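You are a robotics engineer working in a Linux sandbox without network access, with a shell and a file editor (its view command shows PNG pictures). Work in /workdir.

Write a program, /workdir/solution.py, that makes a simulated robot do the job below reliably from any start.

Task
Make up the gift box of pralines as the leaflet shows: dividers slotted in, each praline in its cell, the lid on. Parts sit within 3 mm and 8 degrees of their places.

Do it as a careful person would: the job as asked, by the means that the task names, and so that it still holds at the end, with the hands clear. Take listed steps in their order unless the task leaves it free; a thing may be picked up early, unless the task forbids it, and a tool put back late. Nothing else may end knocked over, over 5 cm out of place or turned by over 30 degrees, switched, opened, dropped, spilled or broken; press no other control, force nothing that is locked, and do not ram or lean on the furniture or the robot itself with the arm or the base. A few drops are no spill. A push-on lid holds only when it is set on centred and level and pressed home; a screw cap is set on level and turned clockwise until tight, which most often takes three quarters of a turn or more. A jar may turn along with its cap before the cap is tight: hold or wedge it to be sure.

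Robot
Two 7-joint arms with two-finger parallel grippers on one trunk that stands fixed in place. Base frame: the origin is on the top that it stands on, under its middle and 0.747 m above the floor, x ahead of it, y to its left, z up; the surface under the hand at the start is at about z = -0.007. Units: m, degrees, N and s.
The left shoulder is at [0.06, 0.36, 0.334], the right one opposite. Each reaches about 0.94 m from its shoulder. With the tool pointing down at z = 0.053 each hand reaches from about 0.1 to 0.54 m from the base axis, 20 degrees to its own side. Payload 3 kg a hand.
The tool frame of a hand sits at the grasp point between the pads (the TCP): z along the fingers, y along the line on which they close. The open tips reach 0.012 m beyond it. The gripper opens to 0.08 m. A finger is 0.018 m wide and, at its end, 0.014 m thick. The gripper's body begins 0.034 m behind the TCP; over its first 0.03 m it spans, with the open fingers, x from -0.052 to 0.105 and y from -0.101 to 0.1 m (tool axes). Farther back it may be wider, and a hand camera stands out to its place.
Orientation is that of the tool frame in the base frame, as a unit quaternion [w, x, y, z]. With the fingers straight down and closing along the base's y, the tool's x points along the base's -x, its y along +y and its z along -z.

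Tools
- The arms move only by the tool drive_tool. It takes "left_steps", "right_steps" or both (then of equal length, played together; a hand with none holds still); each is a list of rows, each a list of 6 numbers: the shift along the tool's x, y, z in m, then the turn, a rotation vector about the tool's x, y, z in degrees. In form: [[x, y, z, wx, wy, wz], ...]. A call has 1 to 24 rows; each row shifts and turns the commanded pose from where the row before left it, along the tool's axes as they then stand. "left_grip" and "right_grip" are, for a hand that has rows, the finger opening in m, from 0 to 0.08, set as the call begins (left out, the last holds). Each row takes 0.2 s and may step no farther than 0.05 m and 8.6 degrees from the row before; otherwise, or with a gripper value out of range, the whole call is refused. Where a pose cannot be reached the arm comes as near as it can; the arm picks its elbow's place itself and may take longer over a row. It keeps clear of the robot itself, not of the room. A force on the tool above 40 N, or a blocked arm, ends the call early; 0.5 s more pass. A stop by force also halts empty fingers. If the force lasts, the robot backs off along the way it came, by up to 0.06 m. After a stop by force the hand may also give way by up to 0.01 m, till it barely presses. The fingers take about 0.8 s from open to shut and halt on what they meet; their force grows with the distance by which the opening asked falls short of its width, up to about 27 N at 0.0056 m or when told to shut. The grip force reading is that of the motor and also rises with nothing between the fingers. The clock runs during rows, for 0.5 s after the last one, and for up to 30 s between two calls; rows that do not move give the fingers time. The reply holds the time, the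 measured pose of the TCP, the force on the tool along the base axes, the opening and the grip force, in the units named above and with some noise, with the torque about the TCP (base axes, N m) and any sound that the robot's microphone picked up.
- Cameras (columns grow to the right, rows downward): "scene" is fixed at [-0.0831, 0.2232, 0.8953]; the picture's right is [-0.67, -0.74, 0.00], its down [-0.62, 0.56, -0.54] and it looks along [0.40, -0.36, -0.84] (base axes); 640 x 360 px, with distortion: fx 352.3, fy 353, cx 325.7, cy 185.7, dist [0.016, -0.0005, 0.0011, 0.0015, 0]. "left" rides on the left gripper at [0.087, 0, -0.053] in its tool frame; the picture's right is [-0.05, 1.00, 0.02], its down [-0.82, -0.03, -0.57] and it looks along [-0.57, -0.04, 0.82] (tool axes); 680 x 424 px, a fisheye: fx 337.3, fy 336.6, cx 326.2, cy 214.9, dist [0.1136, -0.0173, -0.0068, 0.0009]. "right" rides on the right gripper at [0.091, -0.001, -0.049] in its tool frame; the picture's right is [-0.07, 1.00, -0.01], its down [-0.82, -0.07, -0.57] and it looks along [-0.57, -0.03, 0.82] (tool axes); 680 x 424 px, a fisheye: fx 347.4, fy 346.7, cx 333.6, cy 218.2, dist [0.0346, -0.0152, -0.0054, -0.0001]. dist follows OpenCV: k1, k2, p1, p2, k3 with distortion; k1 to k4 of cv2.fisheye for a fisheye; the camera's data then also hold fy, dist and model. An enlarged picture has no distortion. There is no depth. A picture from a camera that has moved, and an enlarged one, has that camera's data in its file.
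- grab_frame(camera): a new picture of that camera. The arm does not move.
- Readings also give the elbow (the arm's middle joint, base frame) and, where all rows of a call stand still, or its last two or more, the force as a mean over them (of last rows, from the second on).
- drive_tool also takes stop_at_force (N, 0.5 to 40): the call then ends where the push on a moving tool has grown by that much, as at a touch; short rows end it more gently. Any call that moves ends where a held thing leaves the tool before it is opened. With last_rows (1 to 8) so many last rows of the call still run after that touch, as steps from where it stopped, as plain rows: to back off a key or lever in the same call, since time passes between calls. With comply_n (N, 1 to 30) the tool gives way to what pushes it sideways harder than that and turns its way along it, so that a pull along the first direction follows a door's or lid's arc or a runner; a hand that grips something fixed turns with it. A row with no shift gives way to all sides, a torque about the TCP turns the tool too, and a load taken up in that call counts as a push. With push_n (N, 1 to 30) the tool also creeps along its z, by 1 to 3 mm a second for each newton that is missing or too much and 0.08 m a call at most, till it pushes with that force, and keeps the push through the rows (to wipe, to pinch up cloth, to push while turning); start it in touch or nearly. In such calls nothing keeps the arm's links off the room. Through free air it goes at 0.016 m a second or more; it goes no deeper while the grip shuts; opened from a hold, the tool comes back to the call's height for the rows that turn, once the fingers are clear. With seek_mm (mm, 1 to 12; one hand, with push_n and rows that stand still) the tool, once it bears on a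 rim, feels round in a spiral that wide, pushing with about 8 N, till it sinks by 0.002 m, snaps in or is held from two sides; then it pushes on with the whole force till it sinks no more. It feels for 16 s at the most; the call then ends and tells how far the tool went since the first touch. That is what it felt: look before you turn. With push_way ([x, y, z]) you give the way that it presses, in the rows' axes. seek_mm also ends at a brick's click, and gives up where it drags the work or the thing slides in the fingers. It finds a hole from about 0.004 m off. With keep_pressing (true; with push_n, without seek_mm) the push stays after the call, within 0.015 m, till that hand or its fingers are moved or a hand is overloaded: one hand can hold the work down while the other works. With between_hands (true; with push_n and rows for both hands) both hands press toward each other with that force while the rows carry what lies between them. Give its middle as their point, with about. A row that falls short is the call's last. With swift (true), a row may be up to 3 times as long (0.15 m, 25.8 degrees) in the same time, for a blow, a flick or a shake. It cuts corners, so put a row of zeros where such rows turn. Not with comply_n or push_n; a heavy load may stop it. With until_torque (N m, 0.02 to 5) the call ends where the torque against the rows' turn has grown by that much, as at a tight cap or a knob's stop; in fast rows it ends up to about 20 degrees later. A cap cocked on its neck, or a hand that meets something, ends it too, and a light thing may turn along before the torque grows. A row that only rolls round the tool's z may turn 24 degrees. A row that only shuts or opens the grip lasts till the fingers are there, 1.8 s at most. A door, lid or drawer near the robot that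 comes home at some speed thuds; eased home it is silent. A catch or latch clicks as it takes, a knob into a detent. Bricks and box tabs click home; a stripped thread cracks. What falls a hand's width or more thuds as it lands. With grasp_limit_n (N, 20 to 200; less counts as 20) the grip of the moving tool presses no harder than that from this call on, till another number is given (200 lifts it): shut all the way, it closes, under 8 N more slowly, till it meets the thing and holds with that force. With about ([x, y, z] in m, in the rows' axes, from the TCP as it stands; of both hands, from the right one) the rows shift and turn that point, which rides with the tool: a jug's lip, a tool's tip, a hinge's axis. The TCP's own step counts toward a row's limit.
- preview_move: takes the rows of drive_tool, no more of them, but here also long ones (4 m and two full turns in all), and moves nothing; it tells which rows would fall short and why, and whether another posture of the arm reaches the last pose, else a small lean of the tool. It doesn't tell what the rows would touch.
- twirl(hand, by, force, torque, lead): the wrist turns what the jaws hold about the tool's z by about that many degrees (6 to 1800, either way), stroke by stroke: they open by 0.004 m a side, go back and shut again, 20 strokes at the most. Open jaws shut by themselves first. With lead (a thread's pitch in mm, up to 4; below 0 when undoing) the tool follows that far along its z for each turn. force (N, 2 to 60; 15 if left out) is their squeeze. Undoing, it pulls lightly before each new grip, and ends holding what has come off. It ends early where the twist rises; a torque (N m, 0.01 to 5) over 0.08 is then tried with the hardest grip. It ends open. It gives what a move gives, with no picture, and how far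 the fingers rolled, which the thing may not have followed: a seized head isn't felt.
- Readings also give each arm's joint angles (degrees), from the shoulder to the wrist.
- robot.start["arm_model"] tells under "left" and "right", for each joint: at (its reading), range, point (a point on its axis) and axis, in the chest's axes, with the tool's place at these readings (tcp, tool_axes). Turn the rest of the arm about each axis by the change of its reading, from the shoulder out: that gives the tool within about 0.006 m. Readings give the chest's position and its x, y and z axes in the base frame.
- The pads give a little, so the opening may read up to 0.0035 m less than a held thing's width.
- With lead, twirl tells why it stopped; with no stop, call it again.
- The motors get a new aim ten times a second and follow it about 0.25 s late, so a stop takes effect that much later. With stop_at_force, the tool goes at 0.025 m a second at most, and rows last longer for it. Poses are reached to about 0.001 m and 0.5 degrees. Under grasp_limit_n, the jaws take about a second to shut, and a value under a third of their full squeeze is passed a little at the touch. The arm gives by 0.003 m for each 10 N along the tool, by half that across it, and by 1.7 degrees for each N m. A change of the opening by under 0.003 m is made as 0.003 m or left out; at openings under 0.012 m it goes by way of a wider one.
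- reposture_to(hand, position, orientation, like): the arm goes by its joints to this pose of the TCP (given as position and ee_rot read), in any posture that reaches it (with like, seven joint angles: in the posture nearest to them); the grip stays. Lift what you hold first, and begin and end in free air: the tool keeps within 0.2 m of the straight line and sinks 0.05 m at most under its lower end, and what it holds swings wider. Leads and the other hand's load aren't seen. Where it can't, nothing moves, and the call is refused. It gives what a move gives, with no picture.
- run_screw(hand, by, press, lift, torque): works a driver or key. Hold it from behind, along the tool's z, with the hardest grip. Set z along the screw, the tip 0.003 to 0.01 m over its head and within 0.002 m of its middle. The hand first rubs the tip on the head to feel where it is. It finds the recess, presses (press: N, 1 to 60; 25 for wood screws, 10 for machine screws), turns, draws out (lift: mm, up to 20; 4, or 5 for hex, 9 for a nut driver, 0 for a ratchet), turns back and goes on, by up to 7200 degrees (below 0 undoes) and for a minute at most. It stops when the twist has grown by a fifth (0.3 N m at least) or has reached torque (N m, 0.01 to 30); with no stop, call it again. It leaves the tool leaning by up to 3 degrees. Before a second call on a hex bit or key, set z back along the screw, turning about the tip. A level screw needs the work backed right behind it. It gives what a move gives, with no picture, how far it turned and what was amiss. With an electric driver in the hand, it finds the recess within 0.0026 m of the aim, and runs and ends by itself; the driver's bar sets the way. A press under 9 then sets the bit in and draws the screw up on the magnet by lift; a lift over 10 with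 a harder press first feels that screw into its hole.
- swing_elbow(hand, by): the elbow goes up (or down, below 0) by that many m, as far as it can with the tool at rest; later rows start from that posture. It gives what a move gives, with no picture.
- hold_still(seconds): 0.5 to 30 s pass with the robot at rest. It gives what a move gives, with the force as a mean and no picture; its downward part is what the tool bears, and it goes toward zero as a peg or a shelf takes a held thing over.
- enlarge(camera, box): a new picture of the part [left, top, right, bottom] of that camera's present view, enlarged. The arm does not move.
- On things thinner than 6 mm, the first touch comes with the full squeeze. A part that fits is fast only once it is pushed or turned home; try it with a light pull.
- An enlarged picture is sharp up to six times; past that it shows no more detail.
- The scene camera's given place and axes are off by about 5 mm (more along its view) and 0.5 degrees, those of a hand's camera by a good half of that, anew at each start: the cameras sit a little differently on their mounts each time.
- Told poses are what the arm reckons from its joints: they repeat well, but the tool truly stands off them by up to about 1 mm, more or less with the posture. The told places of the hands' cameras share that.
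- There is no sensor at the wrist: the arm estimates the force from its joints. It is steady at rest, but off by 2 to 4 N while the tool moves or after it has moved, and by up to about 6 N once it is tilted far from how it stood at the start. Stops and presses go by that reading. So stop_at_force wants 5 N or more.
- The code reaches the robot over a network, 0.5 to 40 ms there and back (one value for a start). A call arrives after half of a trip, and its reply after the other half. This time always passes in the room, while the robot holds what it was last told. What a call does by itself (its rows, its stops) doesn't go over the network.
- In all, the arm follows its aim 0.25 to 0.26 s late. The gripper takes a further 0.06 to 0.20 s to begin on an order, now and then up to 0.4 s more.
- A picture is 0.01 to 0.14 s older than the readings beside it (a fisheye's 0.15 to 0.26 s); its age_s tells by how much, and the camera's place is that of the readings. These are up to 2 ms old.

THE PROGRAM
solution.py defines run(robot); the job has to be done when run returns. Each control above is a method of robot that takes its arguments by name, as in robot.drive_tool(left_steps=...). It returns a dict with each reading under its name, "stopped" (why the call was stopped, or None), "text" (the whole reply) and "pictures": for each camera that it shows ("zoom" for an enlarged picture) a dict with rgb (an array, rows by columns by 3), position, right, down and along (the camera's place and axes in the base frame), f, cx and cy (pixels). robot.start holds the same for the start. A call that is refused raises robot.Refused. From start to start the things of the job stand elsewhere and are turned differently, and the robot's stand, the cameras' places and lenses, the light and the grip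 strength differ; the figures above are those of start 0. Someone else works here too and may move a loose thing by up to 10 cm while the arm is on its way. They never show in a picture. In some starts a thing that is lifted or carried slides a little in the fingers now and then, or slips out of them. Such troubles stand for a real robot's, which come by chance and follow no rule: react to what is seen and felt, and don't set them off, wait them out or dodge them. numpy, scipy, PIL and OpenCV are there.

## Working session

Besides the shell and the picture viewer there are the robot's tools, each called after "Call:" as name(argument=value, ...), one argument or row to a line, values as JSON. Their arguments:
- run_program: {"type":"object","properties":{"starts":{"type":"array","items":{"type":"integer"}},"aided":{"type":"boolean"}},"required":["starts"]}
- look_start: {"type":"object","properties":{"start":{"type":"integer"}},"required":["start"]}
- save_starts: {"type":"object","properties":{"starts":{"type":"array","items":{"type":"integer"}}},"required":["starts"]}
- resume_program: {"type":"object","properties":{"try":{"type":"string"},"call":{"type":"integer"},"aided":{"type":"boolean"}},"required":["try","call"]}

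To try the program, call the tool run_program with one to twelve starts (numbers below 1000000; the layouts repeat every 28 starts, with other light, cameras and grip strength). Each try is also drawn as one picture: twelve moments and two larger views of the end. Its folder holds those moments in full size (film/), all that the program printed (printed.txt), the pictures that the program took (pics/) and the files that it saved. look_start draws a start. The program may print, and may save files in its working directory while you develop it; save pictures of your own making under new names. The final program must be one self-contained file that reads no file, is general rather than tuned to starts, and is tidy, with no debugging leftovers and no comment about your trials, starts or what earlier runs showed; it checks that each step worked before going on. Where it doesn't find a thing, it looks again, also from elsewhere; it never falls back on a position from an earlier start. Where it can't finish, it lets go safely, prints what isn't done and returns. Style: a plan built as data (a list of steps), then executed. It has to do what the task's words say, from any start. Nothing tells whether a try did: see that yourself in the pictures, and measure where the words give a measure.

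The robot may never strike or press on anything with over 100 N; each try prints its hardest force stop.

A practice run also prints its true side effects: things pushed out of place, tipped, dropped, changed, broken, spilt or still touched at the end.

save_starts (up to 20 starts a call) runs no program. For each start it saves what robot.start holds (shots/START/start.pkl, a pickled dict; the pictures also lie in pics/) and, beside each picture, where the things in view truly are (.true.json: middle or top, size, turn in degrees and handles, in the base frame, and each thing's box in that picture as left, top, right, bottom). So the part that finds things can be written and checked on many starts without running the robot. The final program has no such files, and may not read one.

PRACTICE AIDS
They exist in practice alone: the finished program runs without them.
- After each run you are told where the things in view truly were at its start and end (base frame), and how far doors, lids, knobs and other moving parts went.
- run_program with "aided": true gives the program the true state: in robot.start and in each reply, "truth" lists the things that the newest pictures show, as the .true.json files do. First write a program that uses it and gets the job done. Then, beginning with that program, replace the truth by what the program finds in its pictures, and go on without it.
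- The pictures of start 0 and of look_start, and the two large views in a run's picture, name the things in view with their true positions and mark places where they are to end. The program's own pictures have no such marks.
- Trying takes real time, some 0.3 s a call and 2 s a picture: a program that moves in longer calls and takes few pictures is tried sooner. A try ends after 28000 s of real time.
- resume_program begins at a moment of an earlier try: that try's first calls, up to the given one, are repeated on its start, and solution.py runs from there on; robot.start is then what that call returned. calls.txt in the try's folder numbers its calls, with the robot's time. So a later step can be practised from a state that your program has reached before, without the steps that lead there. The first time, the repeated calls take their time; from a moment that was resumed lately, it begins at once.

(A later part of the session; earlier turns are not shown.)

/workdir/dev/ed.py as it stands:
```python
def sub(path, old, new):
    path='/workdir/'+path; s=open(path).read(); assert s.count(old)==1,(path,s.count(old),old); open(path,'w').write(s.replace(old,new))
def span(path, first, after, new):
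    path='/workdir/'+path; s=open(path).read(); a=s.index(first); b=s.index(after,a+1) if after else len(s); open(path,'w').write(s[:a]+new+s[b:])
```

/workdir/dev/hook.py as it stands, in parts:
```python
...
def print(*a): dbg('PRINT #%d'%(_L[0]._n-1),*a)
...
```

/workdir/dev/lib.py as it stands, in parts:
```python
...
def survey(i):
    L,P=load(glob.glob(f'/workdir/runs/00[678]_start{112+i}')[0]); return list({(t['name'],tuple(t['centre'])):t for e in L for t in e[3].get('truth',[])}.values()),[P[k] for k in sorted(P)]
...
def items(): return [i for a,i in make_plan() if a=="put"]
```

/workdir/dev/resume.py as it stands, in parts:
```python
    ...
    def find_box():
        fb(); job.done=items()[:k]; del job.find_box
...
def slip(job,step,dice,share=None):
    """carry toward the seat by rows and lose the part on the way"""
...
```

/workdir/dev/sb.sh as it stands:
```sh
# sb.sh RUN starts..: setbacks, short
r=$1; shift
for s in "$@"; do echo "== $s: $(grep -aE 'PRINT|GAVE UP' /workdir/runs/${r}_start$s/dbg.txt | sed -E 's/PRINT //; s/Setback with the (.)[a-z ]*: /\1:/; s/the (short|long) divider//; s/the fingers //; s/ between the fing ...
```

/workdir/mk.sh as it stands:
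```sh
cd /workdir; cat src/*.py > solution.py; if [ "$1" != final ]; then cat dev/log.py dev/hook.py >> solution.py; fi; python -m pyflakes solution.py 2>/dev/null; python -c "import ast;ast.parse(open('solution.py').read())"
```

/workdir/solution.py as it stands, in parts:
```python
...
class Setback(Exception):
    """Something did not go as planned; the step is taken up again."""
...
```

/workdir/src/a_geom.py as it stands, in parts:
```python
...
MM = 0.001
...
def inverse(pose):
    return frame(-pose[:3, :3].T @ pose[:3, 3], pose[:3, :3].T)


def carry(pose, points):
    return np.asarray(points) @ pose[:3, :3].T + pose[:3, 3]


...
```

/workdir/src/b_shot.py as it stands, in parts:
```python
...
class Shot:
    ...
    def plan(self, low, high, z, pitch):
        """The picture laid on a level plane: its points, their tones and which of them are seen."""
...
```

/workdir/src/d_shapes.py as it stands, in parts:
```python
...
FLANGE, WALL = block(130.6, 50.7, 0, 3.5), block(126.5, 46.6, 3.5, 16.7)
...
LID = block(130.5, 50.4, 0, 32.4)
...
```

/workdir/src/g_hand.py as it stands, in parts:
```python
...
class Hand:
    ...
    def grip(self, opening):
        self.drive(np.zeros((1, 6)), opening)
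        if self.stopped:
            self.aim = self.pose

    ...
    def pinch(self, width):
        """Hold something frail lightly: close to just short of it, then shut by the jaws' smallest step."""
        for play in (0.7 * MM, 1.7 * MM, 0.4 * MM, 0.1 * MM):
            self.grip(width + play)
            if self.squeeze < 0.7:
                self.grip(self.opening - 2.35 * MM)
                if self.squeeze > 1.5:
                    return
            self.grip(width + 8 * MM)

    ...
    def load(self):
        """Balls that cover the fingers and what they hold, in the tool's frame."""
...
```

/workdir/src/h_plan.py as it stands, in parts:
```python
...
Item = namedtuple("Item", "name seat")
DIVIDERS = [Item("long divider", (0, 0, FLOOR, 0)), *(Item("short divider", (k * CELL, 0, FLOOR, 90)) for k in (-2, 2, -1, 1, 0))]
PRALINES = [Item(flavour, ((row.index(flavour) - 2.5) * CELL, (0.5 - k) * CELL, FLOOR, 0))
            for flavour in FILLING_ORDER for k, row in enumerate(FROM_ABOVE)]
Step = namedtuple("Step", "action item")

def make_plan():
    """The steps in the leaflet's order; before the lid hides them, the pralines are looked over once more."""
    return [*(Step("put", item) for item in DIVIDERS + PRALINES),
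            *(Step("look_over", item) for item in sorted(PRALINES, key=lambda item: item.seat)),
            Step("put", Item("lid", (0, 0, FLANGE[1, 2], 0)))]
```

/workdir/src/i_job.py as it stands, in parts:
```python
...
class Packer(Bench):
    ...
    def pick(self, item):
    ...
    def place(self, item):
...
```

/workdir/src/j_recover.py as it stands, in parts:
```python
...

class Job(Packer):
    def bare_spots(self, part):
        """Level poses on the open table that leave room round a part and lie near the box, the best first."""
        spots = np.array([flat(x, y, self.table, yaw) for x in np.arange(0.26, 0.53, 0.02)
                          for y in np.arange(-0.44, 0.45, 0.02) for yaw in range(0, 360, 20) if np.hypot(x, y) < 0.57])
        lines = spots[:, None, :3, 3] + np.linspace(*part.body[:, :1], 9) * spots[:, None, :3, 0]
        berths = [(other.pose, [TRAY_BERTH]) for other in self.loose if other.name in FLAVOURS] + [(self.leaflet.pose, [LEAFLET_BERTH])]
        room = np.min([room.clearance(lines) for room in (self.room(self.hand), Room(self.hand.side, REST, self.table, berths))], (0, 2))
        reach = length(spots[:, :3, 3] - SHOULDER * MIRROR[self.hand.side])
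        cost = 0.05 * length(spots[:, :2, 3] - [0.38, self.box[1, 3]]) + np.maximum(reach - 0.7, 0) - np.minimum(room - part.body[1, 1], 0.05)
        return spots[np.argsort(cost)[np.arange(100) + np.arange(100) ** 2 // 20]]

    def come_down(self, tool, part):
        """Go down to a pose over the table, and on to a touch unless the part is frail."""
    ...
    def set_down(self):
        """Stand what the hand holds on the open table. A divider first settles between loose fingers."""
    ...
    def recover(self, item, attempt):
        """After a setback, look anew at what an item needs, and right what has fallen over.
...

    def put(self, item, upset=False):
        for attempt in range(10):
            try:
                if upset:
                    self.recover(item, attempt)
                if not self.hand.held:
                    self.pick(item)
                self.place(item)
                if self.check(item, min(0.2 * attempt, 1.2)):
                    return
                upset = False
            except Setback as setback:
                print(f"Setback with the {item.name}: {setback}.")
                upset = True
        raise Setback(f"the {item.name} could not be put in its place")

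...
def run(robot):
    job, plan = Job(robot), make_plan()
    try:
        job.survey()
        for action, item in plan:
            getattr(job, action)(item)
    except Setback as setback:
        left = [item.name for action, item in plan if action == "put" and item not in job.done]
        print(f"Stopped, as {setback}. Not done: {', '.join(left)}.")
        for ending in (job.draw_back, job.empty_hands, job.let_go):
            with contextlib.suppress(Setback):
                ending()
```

```bash
cd /workdir/dev; python - <<'E'
from ed import *
sub('src/g_hand.py','''        """Hold something frail lightly: close to just short of it, then shut by the jaws' smallest step."""
        for play in (0.7 * MM, 1.7 * MM, 0.4 * MM, 0.1 * MM):
            self.grip(width + play)
            if self.squeeze < 0.7:
                self.grip(self.opening - 2.35 * MM)
                if self.squeeze > 1.5:
''','''        """Hold something frail lightly: close to just short of it and, unless the jaws came too near, shut by their smallest step."""
        for play in (0.95, 0.9, 0.85, 1.8, 0.8, 0.6, 0.35, 0.1):
            self.grip(width + play * MM)
            if self.squeeze < 0.7 and self.opening > width + (play - 0.35) * MM:
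                self.grip(self.opening - 2.3 * MM)
                if self.squeeze > 1.3:
''')
sub('src/h_plan.py','''def make_plan():
    """The steps in the leaflet's order; before the lid hides them, the pralines are looked over once more."""
    return [*(Step("put", item) for item in DIVIDERS + PRALINES),
            *(Step("look_over", item) for item in sorted(PRALINES, key=lambda item: item.seat)),
            Step("put", Item("lid", (0, 0, FLANGE[1, 2], 0)))]
''','''def closing_steps():
    """Before the lid hides them, the pralines are looked over once more."""
    return [*(Step("look_over", item) for item in sorted(PRALINES, key=lambda item: item.seat)),
            Step("put", Item("lid", (0, 0, FLANGE[1, 2], 0)))]


def make_plan():
    """The steps, in the leaflet's order."""
    return [Step("put", item) for item in DIVIDERS + PRALINES] + closing_steps()
''')
sub('src/j_recover.py','''    def put(self, item, upset=False):
        for attempt in range(10):
            try:
                if upset:
                    self.recover(item, attempt)
''','''    def uncover(self, item):
        """Lay a stray lid aside if it lies over the box."""
        spots = carry(inverse(self.box) @ self.stray.pose, np.mgrid[-1:1:13j, -1:1:5j, 0:1:1j].T * LID[1])
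        if (np.abs(spots) < LID[1])[..., :2].all(-1).any():
            self.pick(item)
            self.set_down()
        self.find_box()
        self.stray = None
        self.second_looks += 1

    def put(self, item, upset=False):
        """Put an item in its place. A lid that went astray may have jogged the pralines: then tell the steps to be taken anew."""
        for attempt in range(10):
            try:
                if upset:
                    self.recover(item, attempt)
                if item.name == "lid" and self.stray and self.second_looks < 3:
                    self.uncover(item)
                    return closing_steps()
''')
sub('src/j_recover.py','''class Job(Packer):
''','''class Job(Packer):
    def __init__(self, robot):
        super().__init__(robot)
        self.second_looks = 0

''')
sub('src/j_recover.py','''    job, plan = Job(robot), make_plan()
    try:
        job.survey()
        for action, item in plan:
            getattr(job, action)(item)
    except Setback as setback:
        left = [item.name for action, item in plan if''','''    job, plan = Job(robot), make_plan()
    try:
        job.survey()
        while plan:
            action, item = plan.pop(0)
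            plan[:0] = getattr(job, action)(item) or []
    except Setback as setback:
        left = [item.name for action, item in make_plan() if''')
E
cd ..; sed -n '/def path/,/^def corners_on/p' src/f_arm.py; cat > dev/t1.py <<'E'
from lib import *
import collections
H=collections.defaultdict(list)
for d in sorted(glob.glob('runs/04[37]_*')):
    L,P=load(d); cur={}
    for n,name,kw,r in L:
        for s in('left','right'):
            if s+'_opening' not in r: continue
            o,f=r[s+'_opening'],r[s+'_finger_force']
            if o>.0015 and f>.7: cur.setdefault(s,[]).append((r[s+'_position'][2],o,f,r['t']))
            elif s in cur:
                a=np.array(cur.pop(s))
                if len(a)>5: H['div' if a[0,1]<.01 else 'lid' if a[2,2]>10 else 'pral'].append((a[:,0].max(),np.ptp(a[:,3])))
for k,v in H.items(): print(k,len(v),np.percentile(v,[10,50,75,90,100],axis=0).T.round(2).tolist())
E
python dev/t1.py; cat dev/resume.py dev/probe_slip.py | head -c 3000
```

```text
    def path(self, start, goal, load, attempt):
        """Postures from start to goal that keep the tool's height and lean and stay clear; None if none is found."""
        sweep = length(np.diff(links(self.side, np.linspace(start, goal, 9))[-1][0], axis=0)).sum()
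        count = int(np.clip(max(np.abs(goal - start).max() / 10, sweep / 0.05) + 4 + 2 * attempt, 4, 40))
        share = np.linspace(0, 1, count + 1)[:, None]
        way = start + share * (goal - start)
        way += np.sin(np.pi * share) * np.random.default_rng(attempt).normal(size=7) * 8 * attempt
        ends = np.array([np.r_[tool_pose(self.side, q)[2]] for q in (start, goal)])
        arch = np.sqrt(np.abs(np.sin(np.pi * share))) * [0, 0, 0, max(0.08 * attempt - ends[:, 3].mean(), 0)]
        wanted = (ends[0] + share * (ends[1] - ends[0]) + arch)[1:-1, None]
        given = self.gaps(way[[0, -1]], load).min(0)
        margin = np.minimum(given, 0.045)

        def faults(q):
            place, axes = links(self.side, q)[-1]
            bearing = (np.concatenate([axes[..., 2, :], place[..., 2:]], -1) - wanted) * [20, 20, 20, 150]
            crowding = np.maximum(margin - self.gaps(q, load), 0).reshape(*q.shape[:-1], -1)
            return np.concatenate([bearing, 900 * crowding, 2.5 * np.maximum(8 - slack_of(q), 0)], -1)

        inner = count - 1
        springs = np.kron(2 * np.eye(inner) - np.eye(inner, k=1) - np.eye(inner, k=-1), np.eye(7))
        for _ in range(40):
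            tried = faults(way[1:-1, None] + 0.05 * np.eye(8, 7, -1))
            rates = (tried[:, 1:] - tried[:, :1]) / 0.05
            stiffness = springs + block_diag(*(rates @ np.swapaxes(rates, 1, 2) + 0.3 * np.eye(7)))
            pull = np.diff(way, 2, axis=0) - dot(rates, tried[:, :1])
            step = np.linalg.solve(stiffness, pull.ravel()).reshape(-1, 7)
            way[1:-1] += 0.7 * step * min(1, 12 / np.abs(step).max(initial=1e-9))
            if np.abs(step).max() < 0.3:
                break
        dense = np.vstack([way[:-1] + k * np.diff(way, axis=0) for k in (0.25, 0.5, 0.75, 1)])
        least = np.minimum(given - [[0.01], [0.004]], [[0.013], [0.022]])
        return way if (self.gaps(dense, load) > least).all() and slack_of(way[1:]).min() > 2 else None


def corners_on(way):
div 146 [[0.06, 0.07, 0.07, 0.08, 0.36], [14.15, 17.8, 20.42, 23.7, 70.2]]
pral 288 [[0.07, 0.08, 0.09, 0.09, 0.11], [9.0, 10.8, 11.8, 13.2, 20.3]]
lid 25 [[0.09, 0.11, 0.23, 0.39, 0.39], [12.44, 14.6, 15.7, 24.14, 25.4]]
def resumed(robot,k):
    job=Job(robot); job.racked={}; job.find_dividers=lambda:None; fb=job.find_box
    def find_box():
        fb(); job.done=items()[:k]; del job.find_box
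    job.find_box=find_box; job.survey(); return job
def slip(job,step,dice,share=None):
    """carry toward the seat by rows and lose the part on the way"""
    hand=job.hand; seats=[job.seat(step)@turned(2,t) for t in hand.held.kind.seat_turns]
    _,q,_=job.handiest(hand,job.box@seats@inverse(hand.in_hand),RISE); way=job.room(hand).path(hand.posture,q,hand.load(),0)
    if way is None: way=np.array([hand.posture]*2+[q])
    k=int(np.clip(round((dice.uniform(0,1.1) if share is None else share)*len(way))-1,0,len(way)-2))
    if k: hand.travel(way[k],job.room(hand))
    d=unit(tool_pose(hand.side,way[k+1])[:3,3]-hand.pose[:3,3])*dice.uniform(.015,.035); d[2]=0; o=hand.opening
    try: hand.move(frame(-1.5*d)@hand.aim)
    except Setback: pass
    hand.drive([[*(d@hand.aim[:3,:3]),0,0,0]]*3,o+.007); hand.aim=hand.pose; hand.pause(); hand.aim=hand.pose
    dbg('!! #%d forced slip'%(_L[0]._n-1),step.name,hand.pose[:3,3],'speed %.2f'%(length(d)*5),str(hand.stopped)[:30])
def _run(robot):
    job=resumed(robot,6); dice=np.random.default_rng(int(job.scale*1e4)+SEED); place=job.place; once=set()
    def slipping(item):
        if item not in once:
            once.add(item); slip(job,item,dice,dice.choice([dice.uniform(0,1),1.1],p=[.6,.4])); raise Setback('forced')
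        place(item)
    job.place=slipping
    for action,item in make_plan()[6:-1]:
        try: getattr(job,action)(item) if action=='put' or item in job.done else 0
        except Setback as e:
            dbg('!! #%d GAVE UP'%robot._n,e); job.draw_back(); job.empty_hands(); job.stray=None
SEED=0
```

```bash
cd /workdir; python - <<'E'
s=open('dev/probe_slip.py').read()
s=s[:s.index('def _run')]+'''
_run0=_run
def _run(robot):
    place=Job.place; todo=[]; D=[]
    def slipping(job,item):
        if not D:
            D.append(np.random.default_rng(int(job.scale*1e5))); todo.extend([PRALINES[k] for k in D[0].choice(12,NP,replace=False)]+[closing_steps()[-1].item]*NL)
        if item in todo:
            todo.remove(item); slip(job,item,D[0],D[0].choice([D[0].uniform(0,1),1.1],p=[.75,.25])); raise Setback('forced')
        place(job,item)
    Job.place=slipping; _run0(robot)
NP,NL=1,2
'''
open('dev/probe_full.py','w').write(s)
E
sh mk.sh; cat dev/probe_full.py >> solution.py; python -m pyflakes solution.py; N=2 timeout 300 python dev/fake.py 3 2>&1 | tail -n 3 | cut -c1-200
```

```text
 3 rr22 | {'rack'} balked 0 calls 65 cpu 7
python3.13: No module named pyflakes
```

Call:
run_program(
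  starts=[224,226,227,229,230,232,233,235,236,238,240,241],
  aided=true,
)

```text
start 224: the program ran to its end; ended at 285 s after 233 calls; force stops 0; side effects: none; picture: runs/050_start224/film.png
truly, at the start (base frame, m): long praline box middle [0.217, -0.178, 0.001], turned -150.0 degrees; long gold divider middle [0.267, 0.133, 0.007], turned -82.0 degrees; short gold divider middle [0.183, 0.201, 0.007], turned -82.0 degrees; short gold divider middle [0.188, 0.161, 0.007], turned -82.0 degrees; short gold divider middle [0.194, 0.122, 0.007], turned -82.0 degrees; short gold divider middle [0.199, 0.083, 0.007], turned -82.0 degrees; short gold divider middle [0.205, 0.044, 0.007], turned -82.0 degrees; dark praline middle [0.411, -0.453, 0.01], turned -1.0 degrees; white praline middle [0.374, -0.546, 0.01], turned 64.0 degrees; cherry praline middle [0.411, -0.495, 0.01], turned 139.0 degrees; pistachio praline middle [0.47, -0.386, 0.01], turned -80.0 degrees; milk praline middle [0.348, -0.377, 0.01], turned -44.0 degrees; orange praline middle [0.396, -0.41, 0.01], turned 72.0 degrees; dark praline middle [0.493, -0.492, 0.01], turned -128.0 degrees; white praline middle [0.458, -0.45, 0.01], turned 145.0 degrees; cherry praline middle [0.359, -0.493, 0.01], turned 165.0 degrees
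truly, at the end (base frame, m): long praline box middle [0.217, -0.178, 0.001], turned -150.0 degrees; long gold divider middle [0.267, 0.133, 0.007], turned -82.0 degrees; short gold divider middle [0.183, 0.201, 0.007], turned -82.0 degrees; short gold divider middle [0.188, 0.161, 0.007], turned -82.0 degrees; short gold divider middle [0.194, 0.122, 0.007], turned -82.0 degrees; short gold divider middle [0.199, 0.083, 0.007], turned -82.0 degrees; short gold divider middle [0.205, 0.044, 0.007], turned -82.0 degrees; dark praline middle [0.411, -0.453, 0.01], turned -1.0 degrees; white praline middle [0.374, -0.546, 0.01], turned 64.0 degrees; cherry praline middle [0.411, -0.495, 0.01], turned 139.0 degrees; pistachio praline middle [0.47, -0.386, 0.01], turned -80.0 degrees; milk praline middle [0.348, -0.377, 0.01], turned -44.0 degrees; orange praline middle [0.396, -0.41, 0.01], turned 72.0 degrees; dark praline middle [0.493, -0.492, 0.01], turned -128.0 degrees; white praline middle [0.458, -0.45, 0.01], turned 145.0 degrees; cherry praline middle [0.359, -0.493, 0.01], turned 165.0 degrees

start 226: the program ran to its end; ended at 425 s after 336 calls; force stops 0; side effects: pb praline3 is still touched; picture: runs/050_start226/film.png
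truly, at the start (base frame, m): long praline box middle [0.284, 0.081, -0.001], turned -164.0 degrees; long gold divider middle [0.324, 0.409, 0.005], turned -135.0 degrees; short gold divider middle [0.327, 0.512, 0.005], turned -135.0 degrees; short gold divider middle [0.301, 0.485, 0.005], turned -135.0 degrees; short gold divider middle [0.274, 0.458, 0.005], turned -135.0 degrees; short gold divider middle [0.248, 0.432, 0.005], turned -135.0 degrees; short gold divider middle [0.221, 0.405, 0.005], turned -135.0 degrees; dark praline middle [0.163, -0.106, 0.007], turned 110.0 degrees; white praline middle [0.282, -0.228, 0.007], turned -154.0 degrees; cherry praline middle [0.144, -0.141, 0.007], turned -87.0 degrees; pistachio praline middle [0.286, -0.134, 0.007], turned -104.0 degrees; milk praline middle [0.228, -0.254, 0.007], turned -133.0 degrees; orange praline middle [0.228, -0.202, 0.007], turned 58.0 degrees; dark praline middle [0.224, -0.15, 0.007], turned -31.0 degrees; white praline middle [0.213, -0.081, 0.007], turned -150.0 degrees; cherry praline middle [0.169, -0.237, 0.007], turned -6.0 degrees
truly, at the end (base frame, m): long praline box middle [0.283, 0.086, -0.001], turned -165.0 degrees; long gold divider middle [0.283, 0.085, 0.001], turned -165.0 degrees; short gold divider middle [0.207, 0.065, 0.001], turned 15.0 degrees; short gold divider middle [0.36, 0.105, 0.001], turned -165.0 degrees; short gold divider middle [0.245, 0.076, 0.001], turned -165.0 degrees; short gold divider middle [0.322, 0.096, 0.001], turned -165.0 degrees; short gold divider middle [0.283, 0.086, 0.001], turned -165.0 degrees; dark praline middle [0.374, 0.13, 0.007], turned 160.0 degrees; white praline middle [0.231, 0.051, 0.007], turned -165.0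 degrees; cherry praline middle [0.144, -0.141, 0.007], turned -87.0 degrees; pistachio praline middle [0.286, -0.134, 0.052], turned -104.0 degrees; milk praline middle [0.228, -0.254, 0.007], turned -133.0 degrees; orange praline middle [0.228, -0.202, 0.007], turned 58.0 degrees; dark praline middle [0.193, 0.04, 0.007], turned -31.0 degrees; white praline middle [0.336, 0.119, 0.007], turned -110.0 degrees; cherry praline middle [0.169, -0.237, 0.007], turned -6.0 degrees
END: NameError("name 'slip' is not defined")

start 227: the program ran to its end; ended at 458 s after 343 calls; force stops 0; side effects: pb praline9 is still touched; picture: runs/050_start227/film.png
truly, at the start (base frame, m): long praline box middle [0.264, -0.167, 0.002], turned 92.0 degrees; long gold divider middle [0.227, 0.182, 0.008], turned -74.0 degrees; short gold divider middle [0.134, 0.237, 0.008], turned -74.0 degrees; short gold divider middle [0.145, 0.199, 0.008], turned -74.0 degrees; short gold divider middle [0.156, 0.161, 0.008], turned -74.0 degrees; short gold divider middle [0.167, 0.123, 0.008], turned -74.0 degrees; short gold divider middle [0.179, 0.085, 0.008], turned -74.0 degrees; dark praline middle [0.438, -0.534, 0.01], turned 77.0 degrees; white praline middle [0.38, -0.411, 0.01], turned 16.0 degrees; cherry praline middle [0.373, -0.509, 0.01], turned 168.0 degrees; pistachio praline middle [0.323, -0.446, 0.01], turned -180.0 degrees; milk praline middle [0.432, -0.376, 0.01], turned 89.0 degrees; orange praline middle [0.388, -0.368, 0.01], turned -101.0 degrees; dark praline middle [0.394, -0.558, 0.01], turned -66.0 degrees; white praline middle [0.459, -0.457, 0.01], turned -95.0 degrees; cherry praline middle [0.338, -0.383, 0.01], turned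 134.0 degrees
truly, at the end (base frame, m): long praline box middle [0.258, -0.17, 0.002], turned 90.0 degrees; long gold divider middle [0.258, -0.17, 0.004], turned 90.0 degrees; short gold divider middle [0.258, -0.17, 0.004], turned -89.0 degrees; short gold divider middle [0.258, -0.129, 0.004], turned -90.0 degrees; short gold divider middle [0.258, -0.087, 0.004], turned -90.0 degrees; short gold divider middle [0.258, -0.212, 0.004], turned -90.0 degrees; short gold divider middle [0.258, -0.253, 0.004], turned -90.0 degrees; dark praline middle [0.238, -0.066, 0.01], turned 171.0 degrees; white praline middle [0.278, -0.233, 0.01], turned 4.0 degrees; cherry praline middle [0.373, -0.509, 0.01], turned 168.0 degrees; pistachio praline middle [0.323, -0.446, 0.01], turned -180.0 degrees; milk praline middle [0.432, -0.376, 0.01], turned 89.0 degrees; orange praline middle [0.388, -0.368, 0.01], turned -101.0 degrees; dark praline middle [0.278, -0.274, 0.01], turned -71.0 degrees; white praline middle [0.237, -0.108, 0.01], turned 11.0 degrees; cherry praline middle [0.338, -0.383, 0.01], turned 134.0 degrees
END: NameError("name 'slip' is not defined")

start 229: the program ran to its end; ended at 557 s after 442 calls; force stops 0; side effects: pb praline11 is still touched; picture: runs/050_start229/film.png
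truly, at the start (base frame, m): long praline box middle [0.308, -0.118, 0.003], turned -137.0 degrees; long gold divider middle [0.233, 0.187, 0.009], turned -57.0 degrees; short gold divider middle [0.126, 0.213, 0.008], turned -57.0 degrees; short gold divider middle [0.148, 0.179, 0.008], turned -57.0 degrees; short gold divider middle [0.17, 0.146, 0.008], turned -57.0 degrees; short gold divider middle [0.192, 0.113, 0.008], turned -57.0 degrees; short gold divider middle [0.214, 0.079, 0.008], turned -57.0 degrees; dark praline middle [0.33, -0.42, 0.011], turned 135.0 degrees; white praline middle [0.418, -0.506, 0.011], turned 94.0 degrees; cherry praline middle [0.427, -0.37, 0.011], turned 163.0 degrees; pistachio praline middle [0.394, -0.296, 0.011], turned -20.0 degrees; milk praline middle [0.363, -0.5, 0.011], turned -117.0 degrees; orange praline middle [0.482, -0.361, 0.011], turned 34.0 degrees; dark praline middle [0.46, -0.307, 0.011], turned -51.0 degrees; white praline middle [0.469, -0.469, 0.011], turned -34.0 degrees; cherry praline middle [0.402, -0.413, 0.011], turned 53.0 degrees
truly, at the end (base frame, m): long praline box middle [0.314, -0.118, 0.003], turned -137.0 degrees; long gold divider middle [0.314, -0.118, 0.005], turned 43.0 degrees; short gold divider middle [0.314, -0.118, 0.004], turned -137.0 degrees; short gold divider middle [0.344, -0.089, 0.004], turned -137.0 degrees; short gold divider middle [0.375, -0.061, 0.004], turned -137.0 degrees; short gold divider middle [0.283, -0.147, 0.004], turned 43.0 degrees; short gold divider middle [0.253, -0.175, 0.004], turned 43.0 degrees; dark praline middle [0.251, -0.205, 0.011], turned 124.0 degrees; white praline middle [0.282, -0.177, 0.011], turned 152.0 degrees; cherry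 praline middle [0.316, -0.09, 0.011], turned -159.0 degrees; pistachio praline middle [0.284, -0.118, 0.011], turned -2.0 degrees; milk praline middle [0.363, -0.5, 0.011], turned -117.0 degrees; orange praline middle [0.482, -0.361, 0.011], turned 34.0 degrees; dark praline middle [0.376, -0.032, 0.011], turned -12.0 degrees; white praline middle [0.346, -0.061, 0.011], turned 43.0 degrees; cherry praline middle [0.312, -0.148, 0.011], turned 121.0 degrees
END: NameError("name 'slip' is not defined")

start 230: the program ran to its end; ended at 417 s after 300 calls; force stops 0; side effects: pb praline7 is still touched; picture: runs/050_start230/film.png
truly, at the start (base frame, m): long praline box middle [0.209, -0.135, 0.0], turned 39.0 degrees; long gold divider middle [0.282, 0.173, 0.006], turned -69.0 degrees; short gold divider middle [0.187, 0.22, 0.006], turned -69.0 degrees; short gold divider middle [0.201, 0.184, 0.006], turned -69.0 degrees; short gold divider middle [0.214, 0.147, 0.006], turned -69.0 degrees; short gold divider middle [0.228, 0.111, 0.006], turned -69.0 degrees; short gold divider middle [0.242, 0.075, 0.006], turned -69.0 degrees; dark praline middle [0.219, -0.329, 0.008], turned -5.0 degrees; white praline middle [0.216, -0.489, 0.008], turned -84.0 degrees; cherry praline middle [0.273, -0.407, 0.008], turned 158.0 degrees; pistachio praline middle [0.335, -0.492, 0.008], turned 21.0 degrees; milk praline middle [0.32, -0.297, 0.008], turned -148.0 degrees; orange praline middle [0.293, -0.474, 0.008], turned -157.0 degrees; dark praline middle [0.347, -0.369, 0.008], turned -5.0 degrees; white praline middle [0.221, -0.428, 0.008], turned 143.0 degrees; cherry praline middle [0.221, -0.373, 0.008], turned 149.0 degrees
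truly, at the end (base frame, m): long praline box middle [0.235, -0.126, 0.0], turned 37.0 degrees; long gold divider middle [0.236, -0.126, 0.002], turned 37.0 degrees; short gold divider middle [0.235, -0.126, 0.002], turned 37.0 degrees; short gold divider middle [0.268, -0.101, 0.002], turned 37.0 degrees; short gold divider middle [0.203, -0.15, 0.002], turned 37.0 degrees; short gold divider middle [0.17, -0.175, 0.002], turned -143.0 degrees; dark praline middle [0.218, -0.329, 0.008], turned -5.0 degrees; cherry praline middle [0.273, -0.407, 0.008], turned 158.0 degrees; pistachio praline middle [0.335, -0.492, 0.008], turned 21.0 degrees; milk praline middle [0.319, -0.297, 0.008], turned -148.0 degrees; orange praline middle [0.293, -0.474, 0.008], turned -157.0 degrees; dark praline middle [0.346, -0.369, 0.008], turned -5.0 degrees; white praline middle [0.233, -0.495, 0.053], turned 145.0 degrees; cherry praline middle [0.22, -0.373, 0.008], turned 149.0 degrees; pistachio praline middle [0.28, -0.322, 0.008], turned -175.0 degrees; milk praline middle [0.274, -0.366, 0.008], turned -46.0 degrees
END: NameError("name 'slip' is not defined")

start 232: the program ran to its end; ended at 436 s after 328 calls; force stops 0; side effects: pb praline6 is still touched; picture: runs/050_start232/film.png
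truly, at the start (base frame, m): long praline box middle [0.174, 0.151, 0.001], turned -10.0 degrees; long gold divider middle [0.319, 0.376, 0.006], turned -90.0 degrees; short gold divider middle [0.246, 0.455, 0.006], turned -90.0 degrees; short gold divider middle [0.246, 0.416, 0.006], turned -90.0 degrees; short gold divider middle [0.246, 0.377, 0.006], turned -90.0 degrees; short gold divider middle [0.245, 0.338, 0.006], turned -90.0 degrees; short gold divider middle [0.245, 0.298, 0.006], turned -90.0 degrees; dark praline middle [0.35, -0.006, 0.009], turned 7.0 degrees; white praline middle [0.332, -0.197, 0.009], turned -11.0 degrees; cherry praline middle [0.399, -0.176, 0.009], turned -3.0 degrees; pistachio praline middle [0.375, -0.05, 0.009], turned 59.0 degrees; milk praline middle [0.287, -0.184, 0.009], turned -119.0 degrees; orange praline middle [0.241, -0.016, 0.009], turned 39.0 degrees; dark praline middle [0.385, -0.096, 0.009], turned -79.0 degrees; white praline middle [0.299, 0.008, 0.009], turned 145.0 degrees; cherry praline middle [0.261, -0.094, 0.009], turned 142.0 degrees
truly, at the end (base frame, m): long praline box middle [0.177, 0.157, 0.001], turned -10.0 degrees; long gold divider middle [0.177, 0.157, 0.002], turned -10.0 degrees; short gold divider middle [0.258, 0.143, 0.002], turned 170.0 degrees; short gold divider middle [0.217, 0.15, 0.002], turned 170.0 degrees; short gold divider middle [0.177, 0.158, 0.002], turned 170.0 degrees; short gold divider middle [0.136, 0.164, 0.002], turned 170.0 degrees; short gold divider middle [0.096, 0.172, 0.002], turned 170.0 degrees; white praline middle [0.242, 0.167, 0.009], turned 14.0 degrees; cherry praline middle [0.399, -0.176, 0.009], turned -3.0 degrees; pistachio praline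 middle [0.375, -0.05, 0.009], turned 59.0 degrees; milk praline middle [0.287, -0.184, 0.009], turned -119.0 degrees; orange praline middle [0.241, -0.016, 0.009], turned 39.0 degrees; dark praline middle [0.385, -0.097, 0.054], turned -79.0 degrees; cherry praline middle [0.261, -0.094, 0.009], turned 142.0 degrees; pistachio praline middle [0.343, -0.107, 0.009], turned 103.0 degrees; milk praline middle [0.311, -0.049, 0.009], turned 83.0 degrees
END: NameError("name 'slip' is not defined")

start 233: the program ran to its end; ended at 491 s after 379 calls; force stops 0; side effects: pb praline8 is still touched; picture: runs/050_start233/film.png
truly, at the start (base frame, m): long praline box middle [0.282, 0.018, 0.002], turned -170.0 degrees; long gold divider middle [0.328, 0.24, 0.007], turned -84.0 degrees; short gold divider middle [0.249, 0.31, 0.007], turned -84.0 degrees; short gold divider middle [0.253, 0.272, 0.007], turned -84.0 degrees; short gold divider middle [0.256, 0.233, 0.007], turned -84.0 degrees; short gold divider middle [0.26, 0.195, 0.007], turned -84.0 degrees; short gold divider middle [0.264, 0.157, 0.007], turned -84.0 degrees; dark praline middle [0.234, -0.144, 0.01], turned 165.0 degrees; white praline middle [0.344, -0.272, 0.01], turned 165.0 degrees; cherry praline middle [0.245, -0.328, 0.01], turned -41.0 degrees; pistachio praline middle [0.343, -0.324, 0.01], turned -162.0 degrees; milk praline middle [0.288, -0.32, 0.01], turned 61.0 degrees; orange praline middle [0.242, -0.277, 0.01], turned 104.0 degrees; dark praline middle [0.335, -0.147, 0.01], turned 96.0 degrees; white praline middle [0.283, -0.256, 0.01], turned 32.0 degrees; cherry praline middle [0.321, -0.231, 0.01], turned 16.0 degrees
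truly, at the end (base frame, m): long praline box middle [0.284, 0.018, 0.002], turned -171.0 degrees; long gold divider middle [0.284, 0.018, 0.004], turned 9.0 degrees; short gold divider middle [0.283, 0.017, 0.003], turned 9.0 degrees; short gold divider middle [0.324, 0.024, 0.003], turned 9.0 degrees; short gold divider middle [0.244, 0.011, 0.003], turned 9.0 degrees; short gold divider middle [0.364, 0.031, 0.003], turned 9.0 degrees; short gold divider middle [0.204, 0.005, 0.003], turned 9.0 degrees; dark praline middle [0.38, 0.054, 0.01], turned 178.0 degrees; white praline middle [0.34, 0.047, 0.01], turned 149.0 degrees; cherry praline middle [0.245, -0.328, 0.01], turned -41.0 degrees; pistachio praline middle [0.26, 0.033, 0.01], turned -168.0 degrees; milk praline middle [0.288, -0.32, 0.01], turned 61.0 degrees; orange praline middle [0.242, -0.277, 0.01], turned 104.0 degrees; dark praline middle [0.186, -0.019, 0.01], turned 60.0 degrees; white praline middle [0.227, -0.012, 0.01], turned 37.0 degrees; cherry praline middle [0.321, -0.231, 0.055], turned 16.0 degrees
END: NameError("name 'slip' is not defined")

start 235: the program ran to its end; ended at 571 s after 452 calls; force stops 0; side effects: pb praline5 is still touched; picture: runs/050_start235/film.png
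truly, at the start (base frame, m): long praline box middle [0.298, 0.142, 0.007], turned -21.0 degrees; long gold divider middle [0.345, 0.361, 0.013], turned -136.0 degrees; short gold divider middle [0.35, 0.465, 0.013], turned -136.0 degrees; short gold divider middle [0.323, 0.438, 0.013], turned -136.0 degrees; short gold divider middle [0.296, 0.412, 0.013], turned -136.0 degrees; short gold divider middle [0.269, 0.386, 0.013], turned -136.0 degrees; short gold divider middle [0.242, 0.36, 0.013], turned -136.0 degrees; dark praline middle [0.308, -0.151, 0.016], turned 152.0 degrees; white praline middle [0.282, -0.269, 0.016], turned 76.0 degrees; cherry praline middle [0.368, -0.24, 0.016], turned 91.0 degrees; pistachio praline middle [0.341, -0.105, 0.016], turned -37.0 degrees; milk praline middle [0.38, -0.278, 0.016], turned -105.0 degrees; orange praline middle [0.383, -0.088, 0.016], turned -60.0 degrees; dark praline middle [0.432, -0.187, 0.016], turned 31.0 degrees; white praline middle [0.432, -0.278, 0.016], turned 173.0 degrees; cherry praline middle [0.411, -0.221, 0.016], turned -64.0 degrees
truly, at the end (base frame, m): long praline box middle [0.298, 0.147, 0.007], turned -22.0 degrees; long gold divider middle [0.298, 0.147, 0.009], turned 158.0 degrees; short gold divider middle [0.372, 0.117, 0.009], turned 158.0 degrees; short gold divider middle [0.224, 0.175, 0.009], turned 158.0 degrees; short gold divider middle [0.335, 0.132, 0.009], turned 158.0 degrees; short gold divider middle [0.262, 0.161, 0.009], turned 158.0 degrees; short gold divider middle [0.298, 0.147, 0.009], turned 159.0 degrees; dark praline middle [0.397, 0.128, 0.015], turned -165.0 degrees; white praline middle [0.36, 0.143, 0.015], turned 59.0 degrees; cherry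 praline middle [0.323, 0.157, 0.015], turned 165.0 degrees; pistachio praline middle [0.309, 0.121, 0.015], turned 6.0 degrees; milk praline middle [0.38, -0.278, 0.016], turned -105.0 degrees; orange praline middle [0.382, -0.088, 0.061], turned -60.0 degrees; dark praline middle [0.199, 0.164, 0.015], turned 95.0 degrees; white praline middle [0.236, 0.15, 0.015], turned -114.0 degrees; cherry praline middle [0.274, 0.135, 0.015], turned -21.0 degrees
END: NameError("name 'slip' is not defined")

start 236: the program ran to its end; ended at 666 s after 505 calls; force stops 0; side effects: pb praline3 is still touched; picture: runs/050_start236/film.png
truly, at the start (base frame, m): long praline box middle [0.276, 0.016, 0.007], turned 20.0 degrees; long gold divider middle [0.345, 0.243, 0.013], turned -95.0 degrees; short gold divider middle [0.28, 0.324, 0.013], turned -95.0 degrees; short gold divider middle [0.277, 0.286, 0.013], turned -95.0 degrees; short gold divider middle [0.274, 0.248, 0.013], turned -95.0 degrees; short gold divider middle [0.271, 0.211, 0.013], turned -95.0 degrees; short gold divider middle [0.268, 0.173, 0.013], turned -95.0 degrees; dark praline middle [0.333, -0.308, 0.015], turned -132.0 degrees; white praline middle [0.41, -0.279, 0.015], turned 2.0 degrees; cherry praline middle [0.368, -0.358, 0.015], turned 9.0 degrees; pistachio praline middle [0.313, -0.236, 0.015], turned 79.0 degrees; milk praline middle [0.368, -0.25, 0.015], turned -53.0 degrees; orange praline middle [0.402, -0.319, 0.015], turned -12.0 degrees; dark praline middle [0.428, -0.369, 0.015], turned 69.0 degrees; white praline middle [0.313, -0.191, 0.015], turned -140.0 degrees; cherry praline middle [0.29, -0.304, 0.015], turned -18.0 degrees
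truly, at the end (base frame, m): long praline box middle [0.275, 0.01, 0.007], turned 21.0 degrees; long gold divider middle [0.275, 0.01, 0.009], turned -159.0 degrees; short gold divider middle [0.275, 0.01, 0.009], turned -158.0 degrees; short gold divider middle [0.312, 0.025, 0.009], turned -159.0 degrees; short gold divider middle [0.238, -0.004, 0.009], turned 21.0 degrees; short gold divider middle [0.349, 0.039, 0.009], turned -159.0 degrees; short gold divider middle [0.201, -0.019, 0.009], turned 21.0 degrees; dark praline middle [0.19, -0.044, 0.015], turned -176.0 degrees; white praline middle [0.227, -0.029, 0.015], turned -22.0 degrees; cherry praline middle [0.368, -0.358, 0.015], turned 9.0 degrees; pistachio praline middle [0.314, -0.236, 0.059], turned 79.0 degrees; milk praline middle [0.368, -0.25, 0.015], turned -53.0 degrees; orange praline middle [0.402, -0.319, 0.015], turned -12.0 degrees; dark praline middle [0.361, 0.066, 0.015], turned 146.0 degrees; white praline middle [0.323, 0.05, 0.015], turned -143.0 degrees; cherry praline middle [0.29, -0.304, 0.015], turned -18.0 degrees
END: NameError("name 'slip' is not defined")

start 238: the program ran to its end; ended at 683 s after 507 calls; force stops 0; side effects: pb praline3 is still touched; picture: runs/050_start238/film.png
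truly, at the start (base frame, m): long praline box middle [0.21, 0.112, 0.005], turned -2.0 degrees; long gold divider middle [0.359, 0.311, 0.01], turned -125.0 degrees; short gold divider middle [0.344, 0.412, 0.01], turned -125.0 degrees; short gold divider middle [0.322, 0.382, 0.01], turned -125.0 degrees; short gold divider middle [0.301, 0.351, 0.01], turned -125.0 degrees; short gold divider middle [0.28, 0.32, 0.01], turned -125.0 degrees; short gold divider middle [0.258, 0.289, 0.01], turned -125.0 degrees; dark praline middle [0.269, -0.289, 0.013], turned 135.0 degrees; white praline middle [0.28, -0.186, 0.013], turned -54.0 degrees; cherry praline middle [0.388, -0.266, 0.013], turned 150.0 degrees; pistachio praline middle [0.352, -0.31, 0.013], turned 115.0 degrees; milk praline middle [0.304, -0.127, 0.013], turned 27.0 degrees; orange praline middle [0.344, -0.188, 0.013], turned 160.0 degrees; dark praline middle [0.228, -0.295, 0.013], turned -175.0 degrees; white praline middle [0.228, -0.223, 0.013], turned -97.0 degrees; cherry praline middle [0.396, -0.215, 0.013], turned -89.0 degrees
truly, at the end (base frame, m): long praline box middle [0.211, 0.113, 0.005], turned -2.0 degrees; long gold divider middle [0.211, 0.113, 0.007], turned -2.0 degrees; short gold divider middle [0.29, 0.11, 0.007], turned 178.0 degrees; short gold divider middle [0.251, 0.112, 0.007], turned 178.0 degrees; short gold divider middle [0.212, 0.114, 0.007], turned 177.0 degrees; short gold divider middle [0.172, 0.115, 0.007], turned 177.0 degrees; short gold divider middle [0.133, 0.117, 0.007], turned 178.0 degrees; dark praline middle [0.113, 0.098, 0.013], turned 157.0 degrees; white praline middle [0.152, 0.096, 0.013], turned 119.0 degrees; cherry praline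 middle [0.388, -0.266, 0.013], turned 150.0 degrees; pistachio praline middle [0.353, -0.311, 0.058], turned 115.0 degrees; milk praline middle [0.304, -0.127, 0.013], turned 27.0 degrees; orange praline middle [0.344, -0.188, 0.013], turned 160.0 degrees; dark praline middle [0.31, 0.128, 0.013], turned 158.0 degrees; white praline middle [0.272, 0.13, 0.013], turned -145.0 degrees; cherry praline middle [0.396, -0.215, 0.013], turned -89.0 degrees
END: NameError("name 'slip' is not defined")

start 240: the program ran to its end; ended at 531 s after 413 calls; force stops 0; side effects: pb praline2 is still touched; picture: runs/050_start240/film.png
truly, at the start (base frame, m): long praline box middle [0.322, -0.199, 0.004], turned -129.0 degrees; long gold divider middle [0.249, 0.109, 0.01], turned -109.0 degrees; short gold divider middle [0.205, 0.207, 0.009], turned -109.0 degrees; short gold divider middle [0.192, 0.17, 0.009], turned -109.0 degrees; short gold divider middle [0.18, 0.132, 0.009], turned -109.0 degrees; short gold divider middle [0.167, 0.095, 0.009], turned -109.0 degrees; short gold divider middle [0.155, 0.058, 0.009], turned -109.0 degrees; dark praline middle [0.318, -0.443, 0.012], turned 36.0 degrees; white praline middle [0.428, -0.551, 0.012], turned -132.0 degrees; cherry praline middle [0.318, -0.572, 0.012], turned 70.0 degrees; pistachio praline middle [0.285, -0.468, 0.012], turned 109.0 degrees; milk praline middle [0.371, -0.46, 0.012], turned -120.0 degrees; orange praline middle [0.333, -0.495, 0.012], turned -65.0 degrees; dark praline middle [0.369, -0.544, 0.012], turned 27.0 degrees; white praline middle [0.423, -0.595, 0.012], turned 38.0 degrees; cherry praline middle [0.408, -0.488, 0.012], turned -50.0 degrees
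truly, at the end (base frame, m): long praline box middle [0.317, -0.195, 0.004], turned -130.0 degrees; long gold divider middle [0.317, -0.195, 0.006], turned -130.0 degrees; short gold divider middle [0.317, -0.195, 0.006], turned -129.0 degrees; short gold divider middle [0.37, -0.132, 0.006], turned -130.0 degrees; short gold divider middle [0.264, -0.258, 0.006], turned -130.0 degrees; short gold divider middle [0.291, -0.226, 0.006], turned -130.0 degrees; dark praline middle [0.267, -0.287, 0.012], turned 42.0 degrees; white praline middle [0.292, -0.256, 0.012], turned -127.0 degrees; cherry praline middle [0.317, -0.572, 0.057], turned 70.0 degrees; pistachio praline middle [0.346, -0.192, 0.012], turned -176.0 degrees; milk praline middle [0.371, -0.46, 0.012], turned -120.0 degrees; orange praline middle [0.333, -0.495, 0.012], turned -65.0 degrees; dark praline middle [0.367, -0.103, 0.012], turned 89.0 degrees; white praline middle [0.342, -0.135, 0.012], turned 93.0 degrees; cherry praline middle [0.314, -0.165, 0.012], turned -5.0 degrees; pistachio praline middle [0.287, -0.198, 0.012], turned 54.0 degrees
END: NameError("name 'slip' is not defined")

start 241: the program ran to its end; ended at 399 s after 306 calls; force stops 0; side effects: pb praline6 is still touched; picture: runs/050_start241/film.png
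truly, at the start (base frame, m): long praline box middle [0.349, -0.084, -0.001], turned -2.0 degrees; long gold divider middle [0.289, 0.222, 0.004], turned -100.0 degrees; short gold divider middle [0.233, 0.307, 0.004], turned -100.0 degrees; short gold divider middle [0.227, 0.271, 0.004], turned -100.0 degrees; short gold divider middle [0.221, 0.234, 0.004], turned -100.0 degrees; short gold divider middle [0.214, 0.197, 0.004], turned -100.0 degrees; short gold divider middle [0.208, 0.161, 0.004], turned -100.0 degrees; dark praline middle [0.373, -0.344, 0.006], turned 51.0 degrees; white praline middle [0.458, -0.452, 0.006], turned -22.0 degrees; cherry praline middle [0.393, -0.437, 0.006], turned 1.0 degrees; pistachio praline middle [0.432, -0.363, 0.006], turned -22.0 degrees; milk praline middle [0.42, -0.407, 0.006], turned 177.0 degrees; orange praline middle [0.48, -0.391, 0.006], turned -172.0 degrees; dark praline middle [0.352, -0.29, 0.006], turned 80.0 degrees; white praline middle [0.333, -0.341, 0.006], turned 161.0 degrees; cherry praline middle [0.399, -0.303, 0.006], turned -174.0 degrees
truly, at the end (base frame, m): long praline box middle [0.348, -0.085, -0.001], turned -2.0 degrees; long gold divider middle [0.349, -0.085, 0.0], turned -2.0 degrees; short gold divider middle [0.348, -0.085, 0.0], turned -2.0 degrees; short gold divider middle [0.388, -0.086, 0.0], turned -2.0 degrees; short gold divider middle [0.31, -0.083, 0.0], turned -2.0 degrees; short gold divider middle [0.427, -0.087, 0.0], turned 178.0 degrees; short gold divider middle [0.271, -0.082, 0.0], turned -2.0 degrees; dark praline middle [0.447, -0.067, 0.006], turned 84.0 degrees; white praline middle [0.408, -0.067, 0.006], turned 41.0 degrees; cherry praline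 middle [0.393, -0.437, 0.006], turned 1.0 degrees; pistachio praline middle [0.432, -0.363, 0.006], turned -22.0 degrees; milk praline middle [0.42, -0.407, 0.006], turned 177.0 degrees; orange praline middle [0.48, -0.391, 0.006], turned -172.0 degrees; dark praline middle [0.351, -0.289, 0.052], turned 79.0 degrees; white praline middle [0.29, -0.102, 0.006], turned -155.0 degrees; cherry praline middle [0.399, -0.303, 0.006], turned -174.0 degrees
END: NameError("name 'slip' is not defined")
```

```bash
cd /workdir; sh dev/sb.sh 050 224 226 227 229 230 232 233 235 236 238 240 241 | cut -c1-600; grep -av sight_pral runs/050_start224/dbg.txt | sed 's/  */ /g' | cut -c1-140 | head -n 32
```

```text
== 224: #63 l: is not where it was. #81 l: is not where it was. #99 l: is not where it was. #117 l: is not where it was. #135 l: is not where it was. #153 l: is not where it was. #171 l: is not where it was. #189 l: is not where it was. #207 l: is not where it was. #225 l: is not where it was. #225 Stopped, as  could not be put. Not done: lo 
== 226: 
== 227: 
== 229: #219 w:stopped in row 1 (right hand): the held t 
== 230: #276 w:the white is not where it was. 
== 232: 
== 233: 
== 235: 
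== 236: #162 s: did not go down. #182 s: did not go down. #458 p:the pistachio is not where it was. 
== 238: #227 s: did not go down. #248 s: did not go down. 
== 240: #280 d:stopped in row 6 (right hand): the held t #283 d:stopped (right hand): the held thing left #288 d:stopped (right hand): the held thing left 
== 241: 
#3 survey cpu 0
 #9 calibrate p [ 378.2 -518.9 379. ] yaw 179.85 tilt [0.02 0.21] s 1.0000 score 0.89 share 1.00
 #9 calibrate p [ 378.2 -518.9 379. ] yaw 179.85 tilt [0.02 0.21] s 1.0000 score 0.89 share 1.00
 #9 calibrate p [ 378.2 -518.9 379. ] yaw 179.85 tilt [0.03 0.21] s 1.0000 score 0.89 share 1.00
 #13 good? survey p [ 572.6 -336.7 -5. ] yaw -78.78 tilt [-0.1 -0.1] s 0.9809 score 0.66 share 0.96
#14 find_box cpu 7
 #17 good? find_box p [ 216.8 -172.5 3.9] yaw 29.69 tilt [-0. 0.1] s 1.0207 score 0.75 share 0.82
 #17 find_box p [ 216.7 -172.6 4. ] yaw 29.64 tilt [0.02 0.18] s 1.0213 score 0.75 share 0.82
 #17 find_box p [ 248.1 -154.3 4.9] yaw 29.63 tilt [-0.03 0.16] s 1.0185 score 0.51 share 0.92
 #17 find_box p [ 182.9 -192. 3.6] yaw 29.70 tilt [-0.06 0.16] s 1.0214 score 0.59 share 0.71
 #22 find_box p [ 216.9 -176.9 2.3] yaw 29.65 tilt [-0.01 -0.23] s 1.0213 score 0.87 share 1.00
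 #27 find_box p [ 216.7 -177.6 -2.2] yaw 29.59 tilt [ 0.22 -0.26] s 1.0213 score 0.76 share 0.87
 #27 good? find_box p [ 216.7 -177.6 -2.2] yaw 29.59 tilt [ 0.22 -0.26] s 1.0213 score 0.76 share 0.87
#28 find_dividers cpu 9
 #32 good? find_dividers p [211.9 126.6 -5.5] yaw -82.09 tilt [0.1 0.43] s 1.0264 score 0.61 share 0.90
#33 find_lid cpu 10
 #35 good? find_lid p [559.9 53. -1.2] yaw -1.36 tilt [-0.01 -0.05] s 1.0253 score 0.90 share 0.64
#36 find_pralines cpu 10
 #47 pi0.80 mi0.80 mi0.80 pi0.77 ch0.76 ch0.75 da0.74 da0.74 or0.73 wh0.64 wh0.62 or0.58
scale 1.0413 table -0.0066 leaflet p [ 572.6 -336.7 -5. ] yaw -78.78 tilt [-0.1 -0.1] s 0.9809 score 0.66 share 0.96 ['lo', 'sh', 'sh', 'sh'
#47 pick long divider cpu 14
#47 choose long divider cpu 14
 left [0.2673 0.1343 0.0011] lean -0 [ -44. 68. 80. 154. -89. 66. -154.]
 #52 calibrate p [395.9 596.1 357.1] yaw 179.84 tilt [-0.01 -0.39] s 1.0000 score 0.87 share 1.00
 #52 calibrate p [395.9 596.1 357.1] yaw 179.84 tilt [-0.01 -0.39] s 1.0000 score 0.87 share 1.00
 #52 calibrate p [395.9 596.1 357.1] yaw 179.84 tilt [-0.01 -0.39] s 1.0000 score 0.87 share 1.00
 #61 see_part p [213. 124.4 -7.4] yaw -81.89 tilt [-0.34 0.48] s 1.0413 score 0.46 share 0.78
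 #63 see_part p [213.2 124.5 -7.4] yaw -82.00 tilt [-0.42 0.14] s 1.0413 score 0.41 share 0.58
!! #63 pick: the long divider is not where it was
PRINT #63 Setback with the long divider: the long divider is not where it was.
#64 recover long divider cpu 15
#67 find_dividers cpu 15
```

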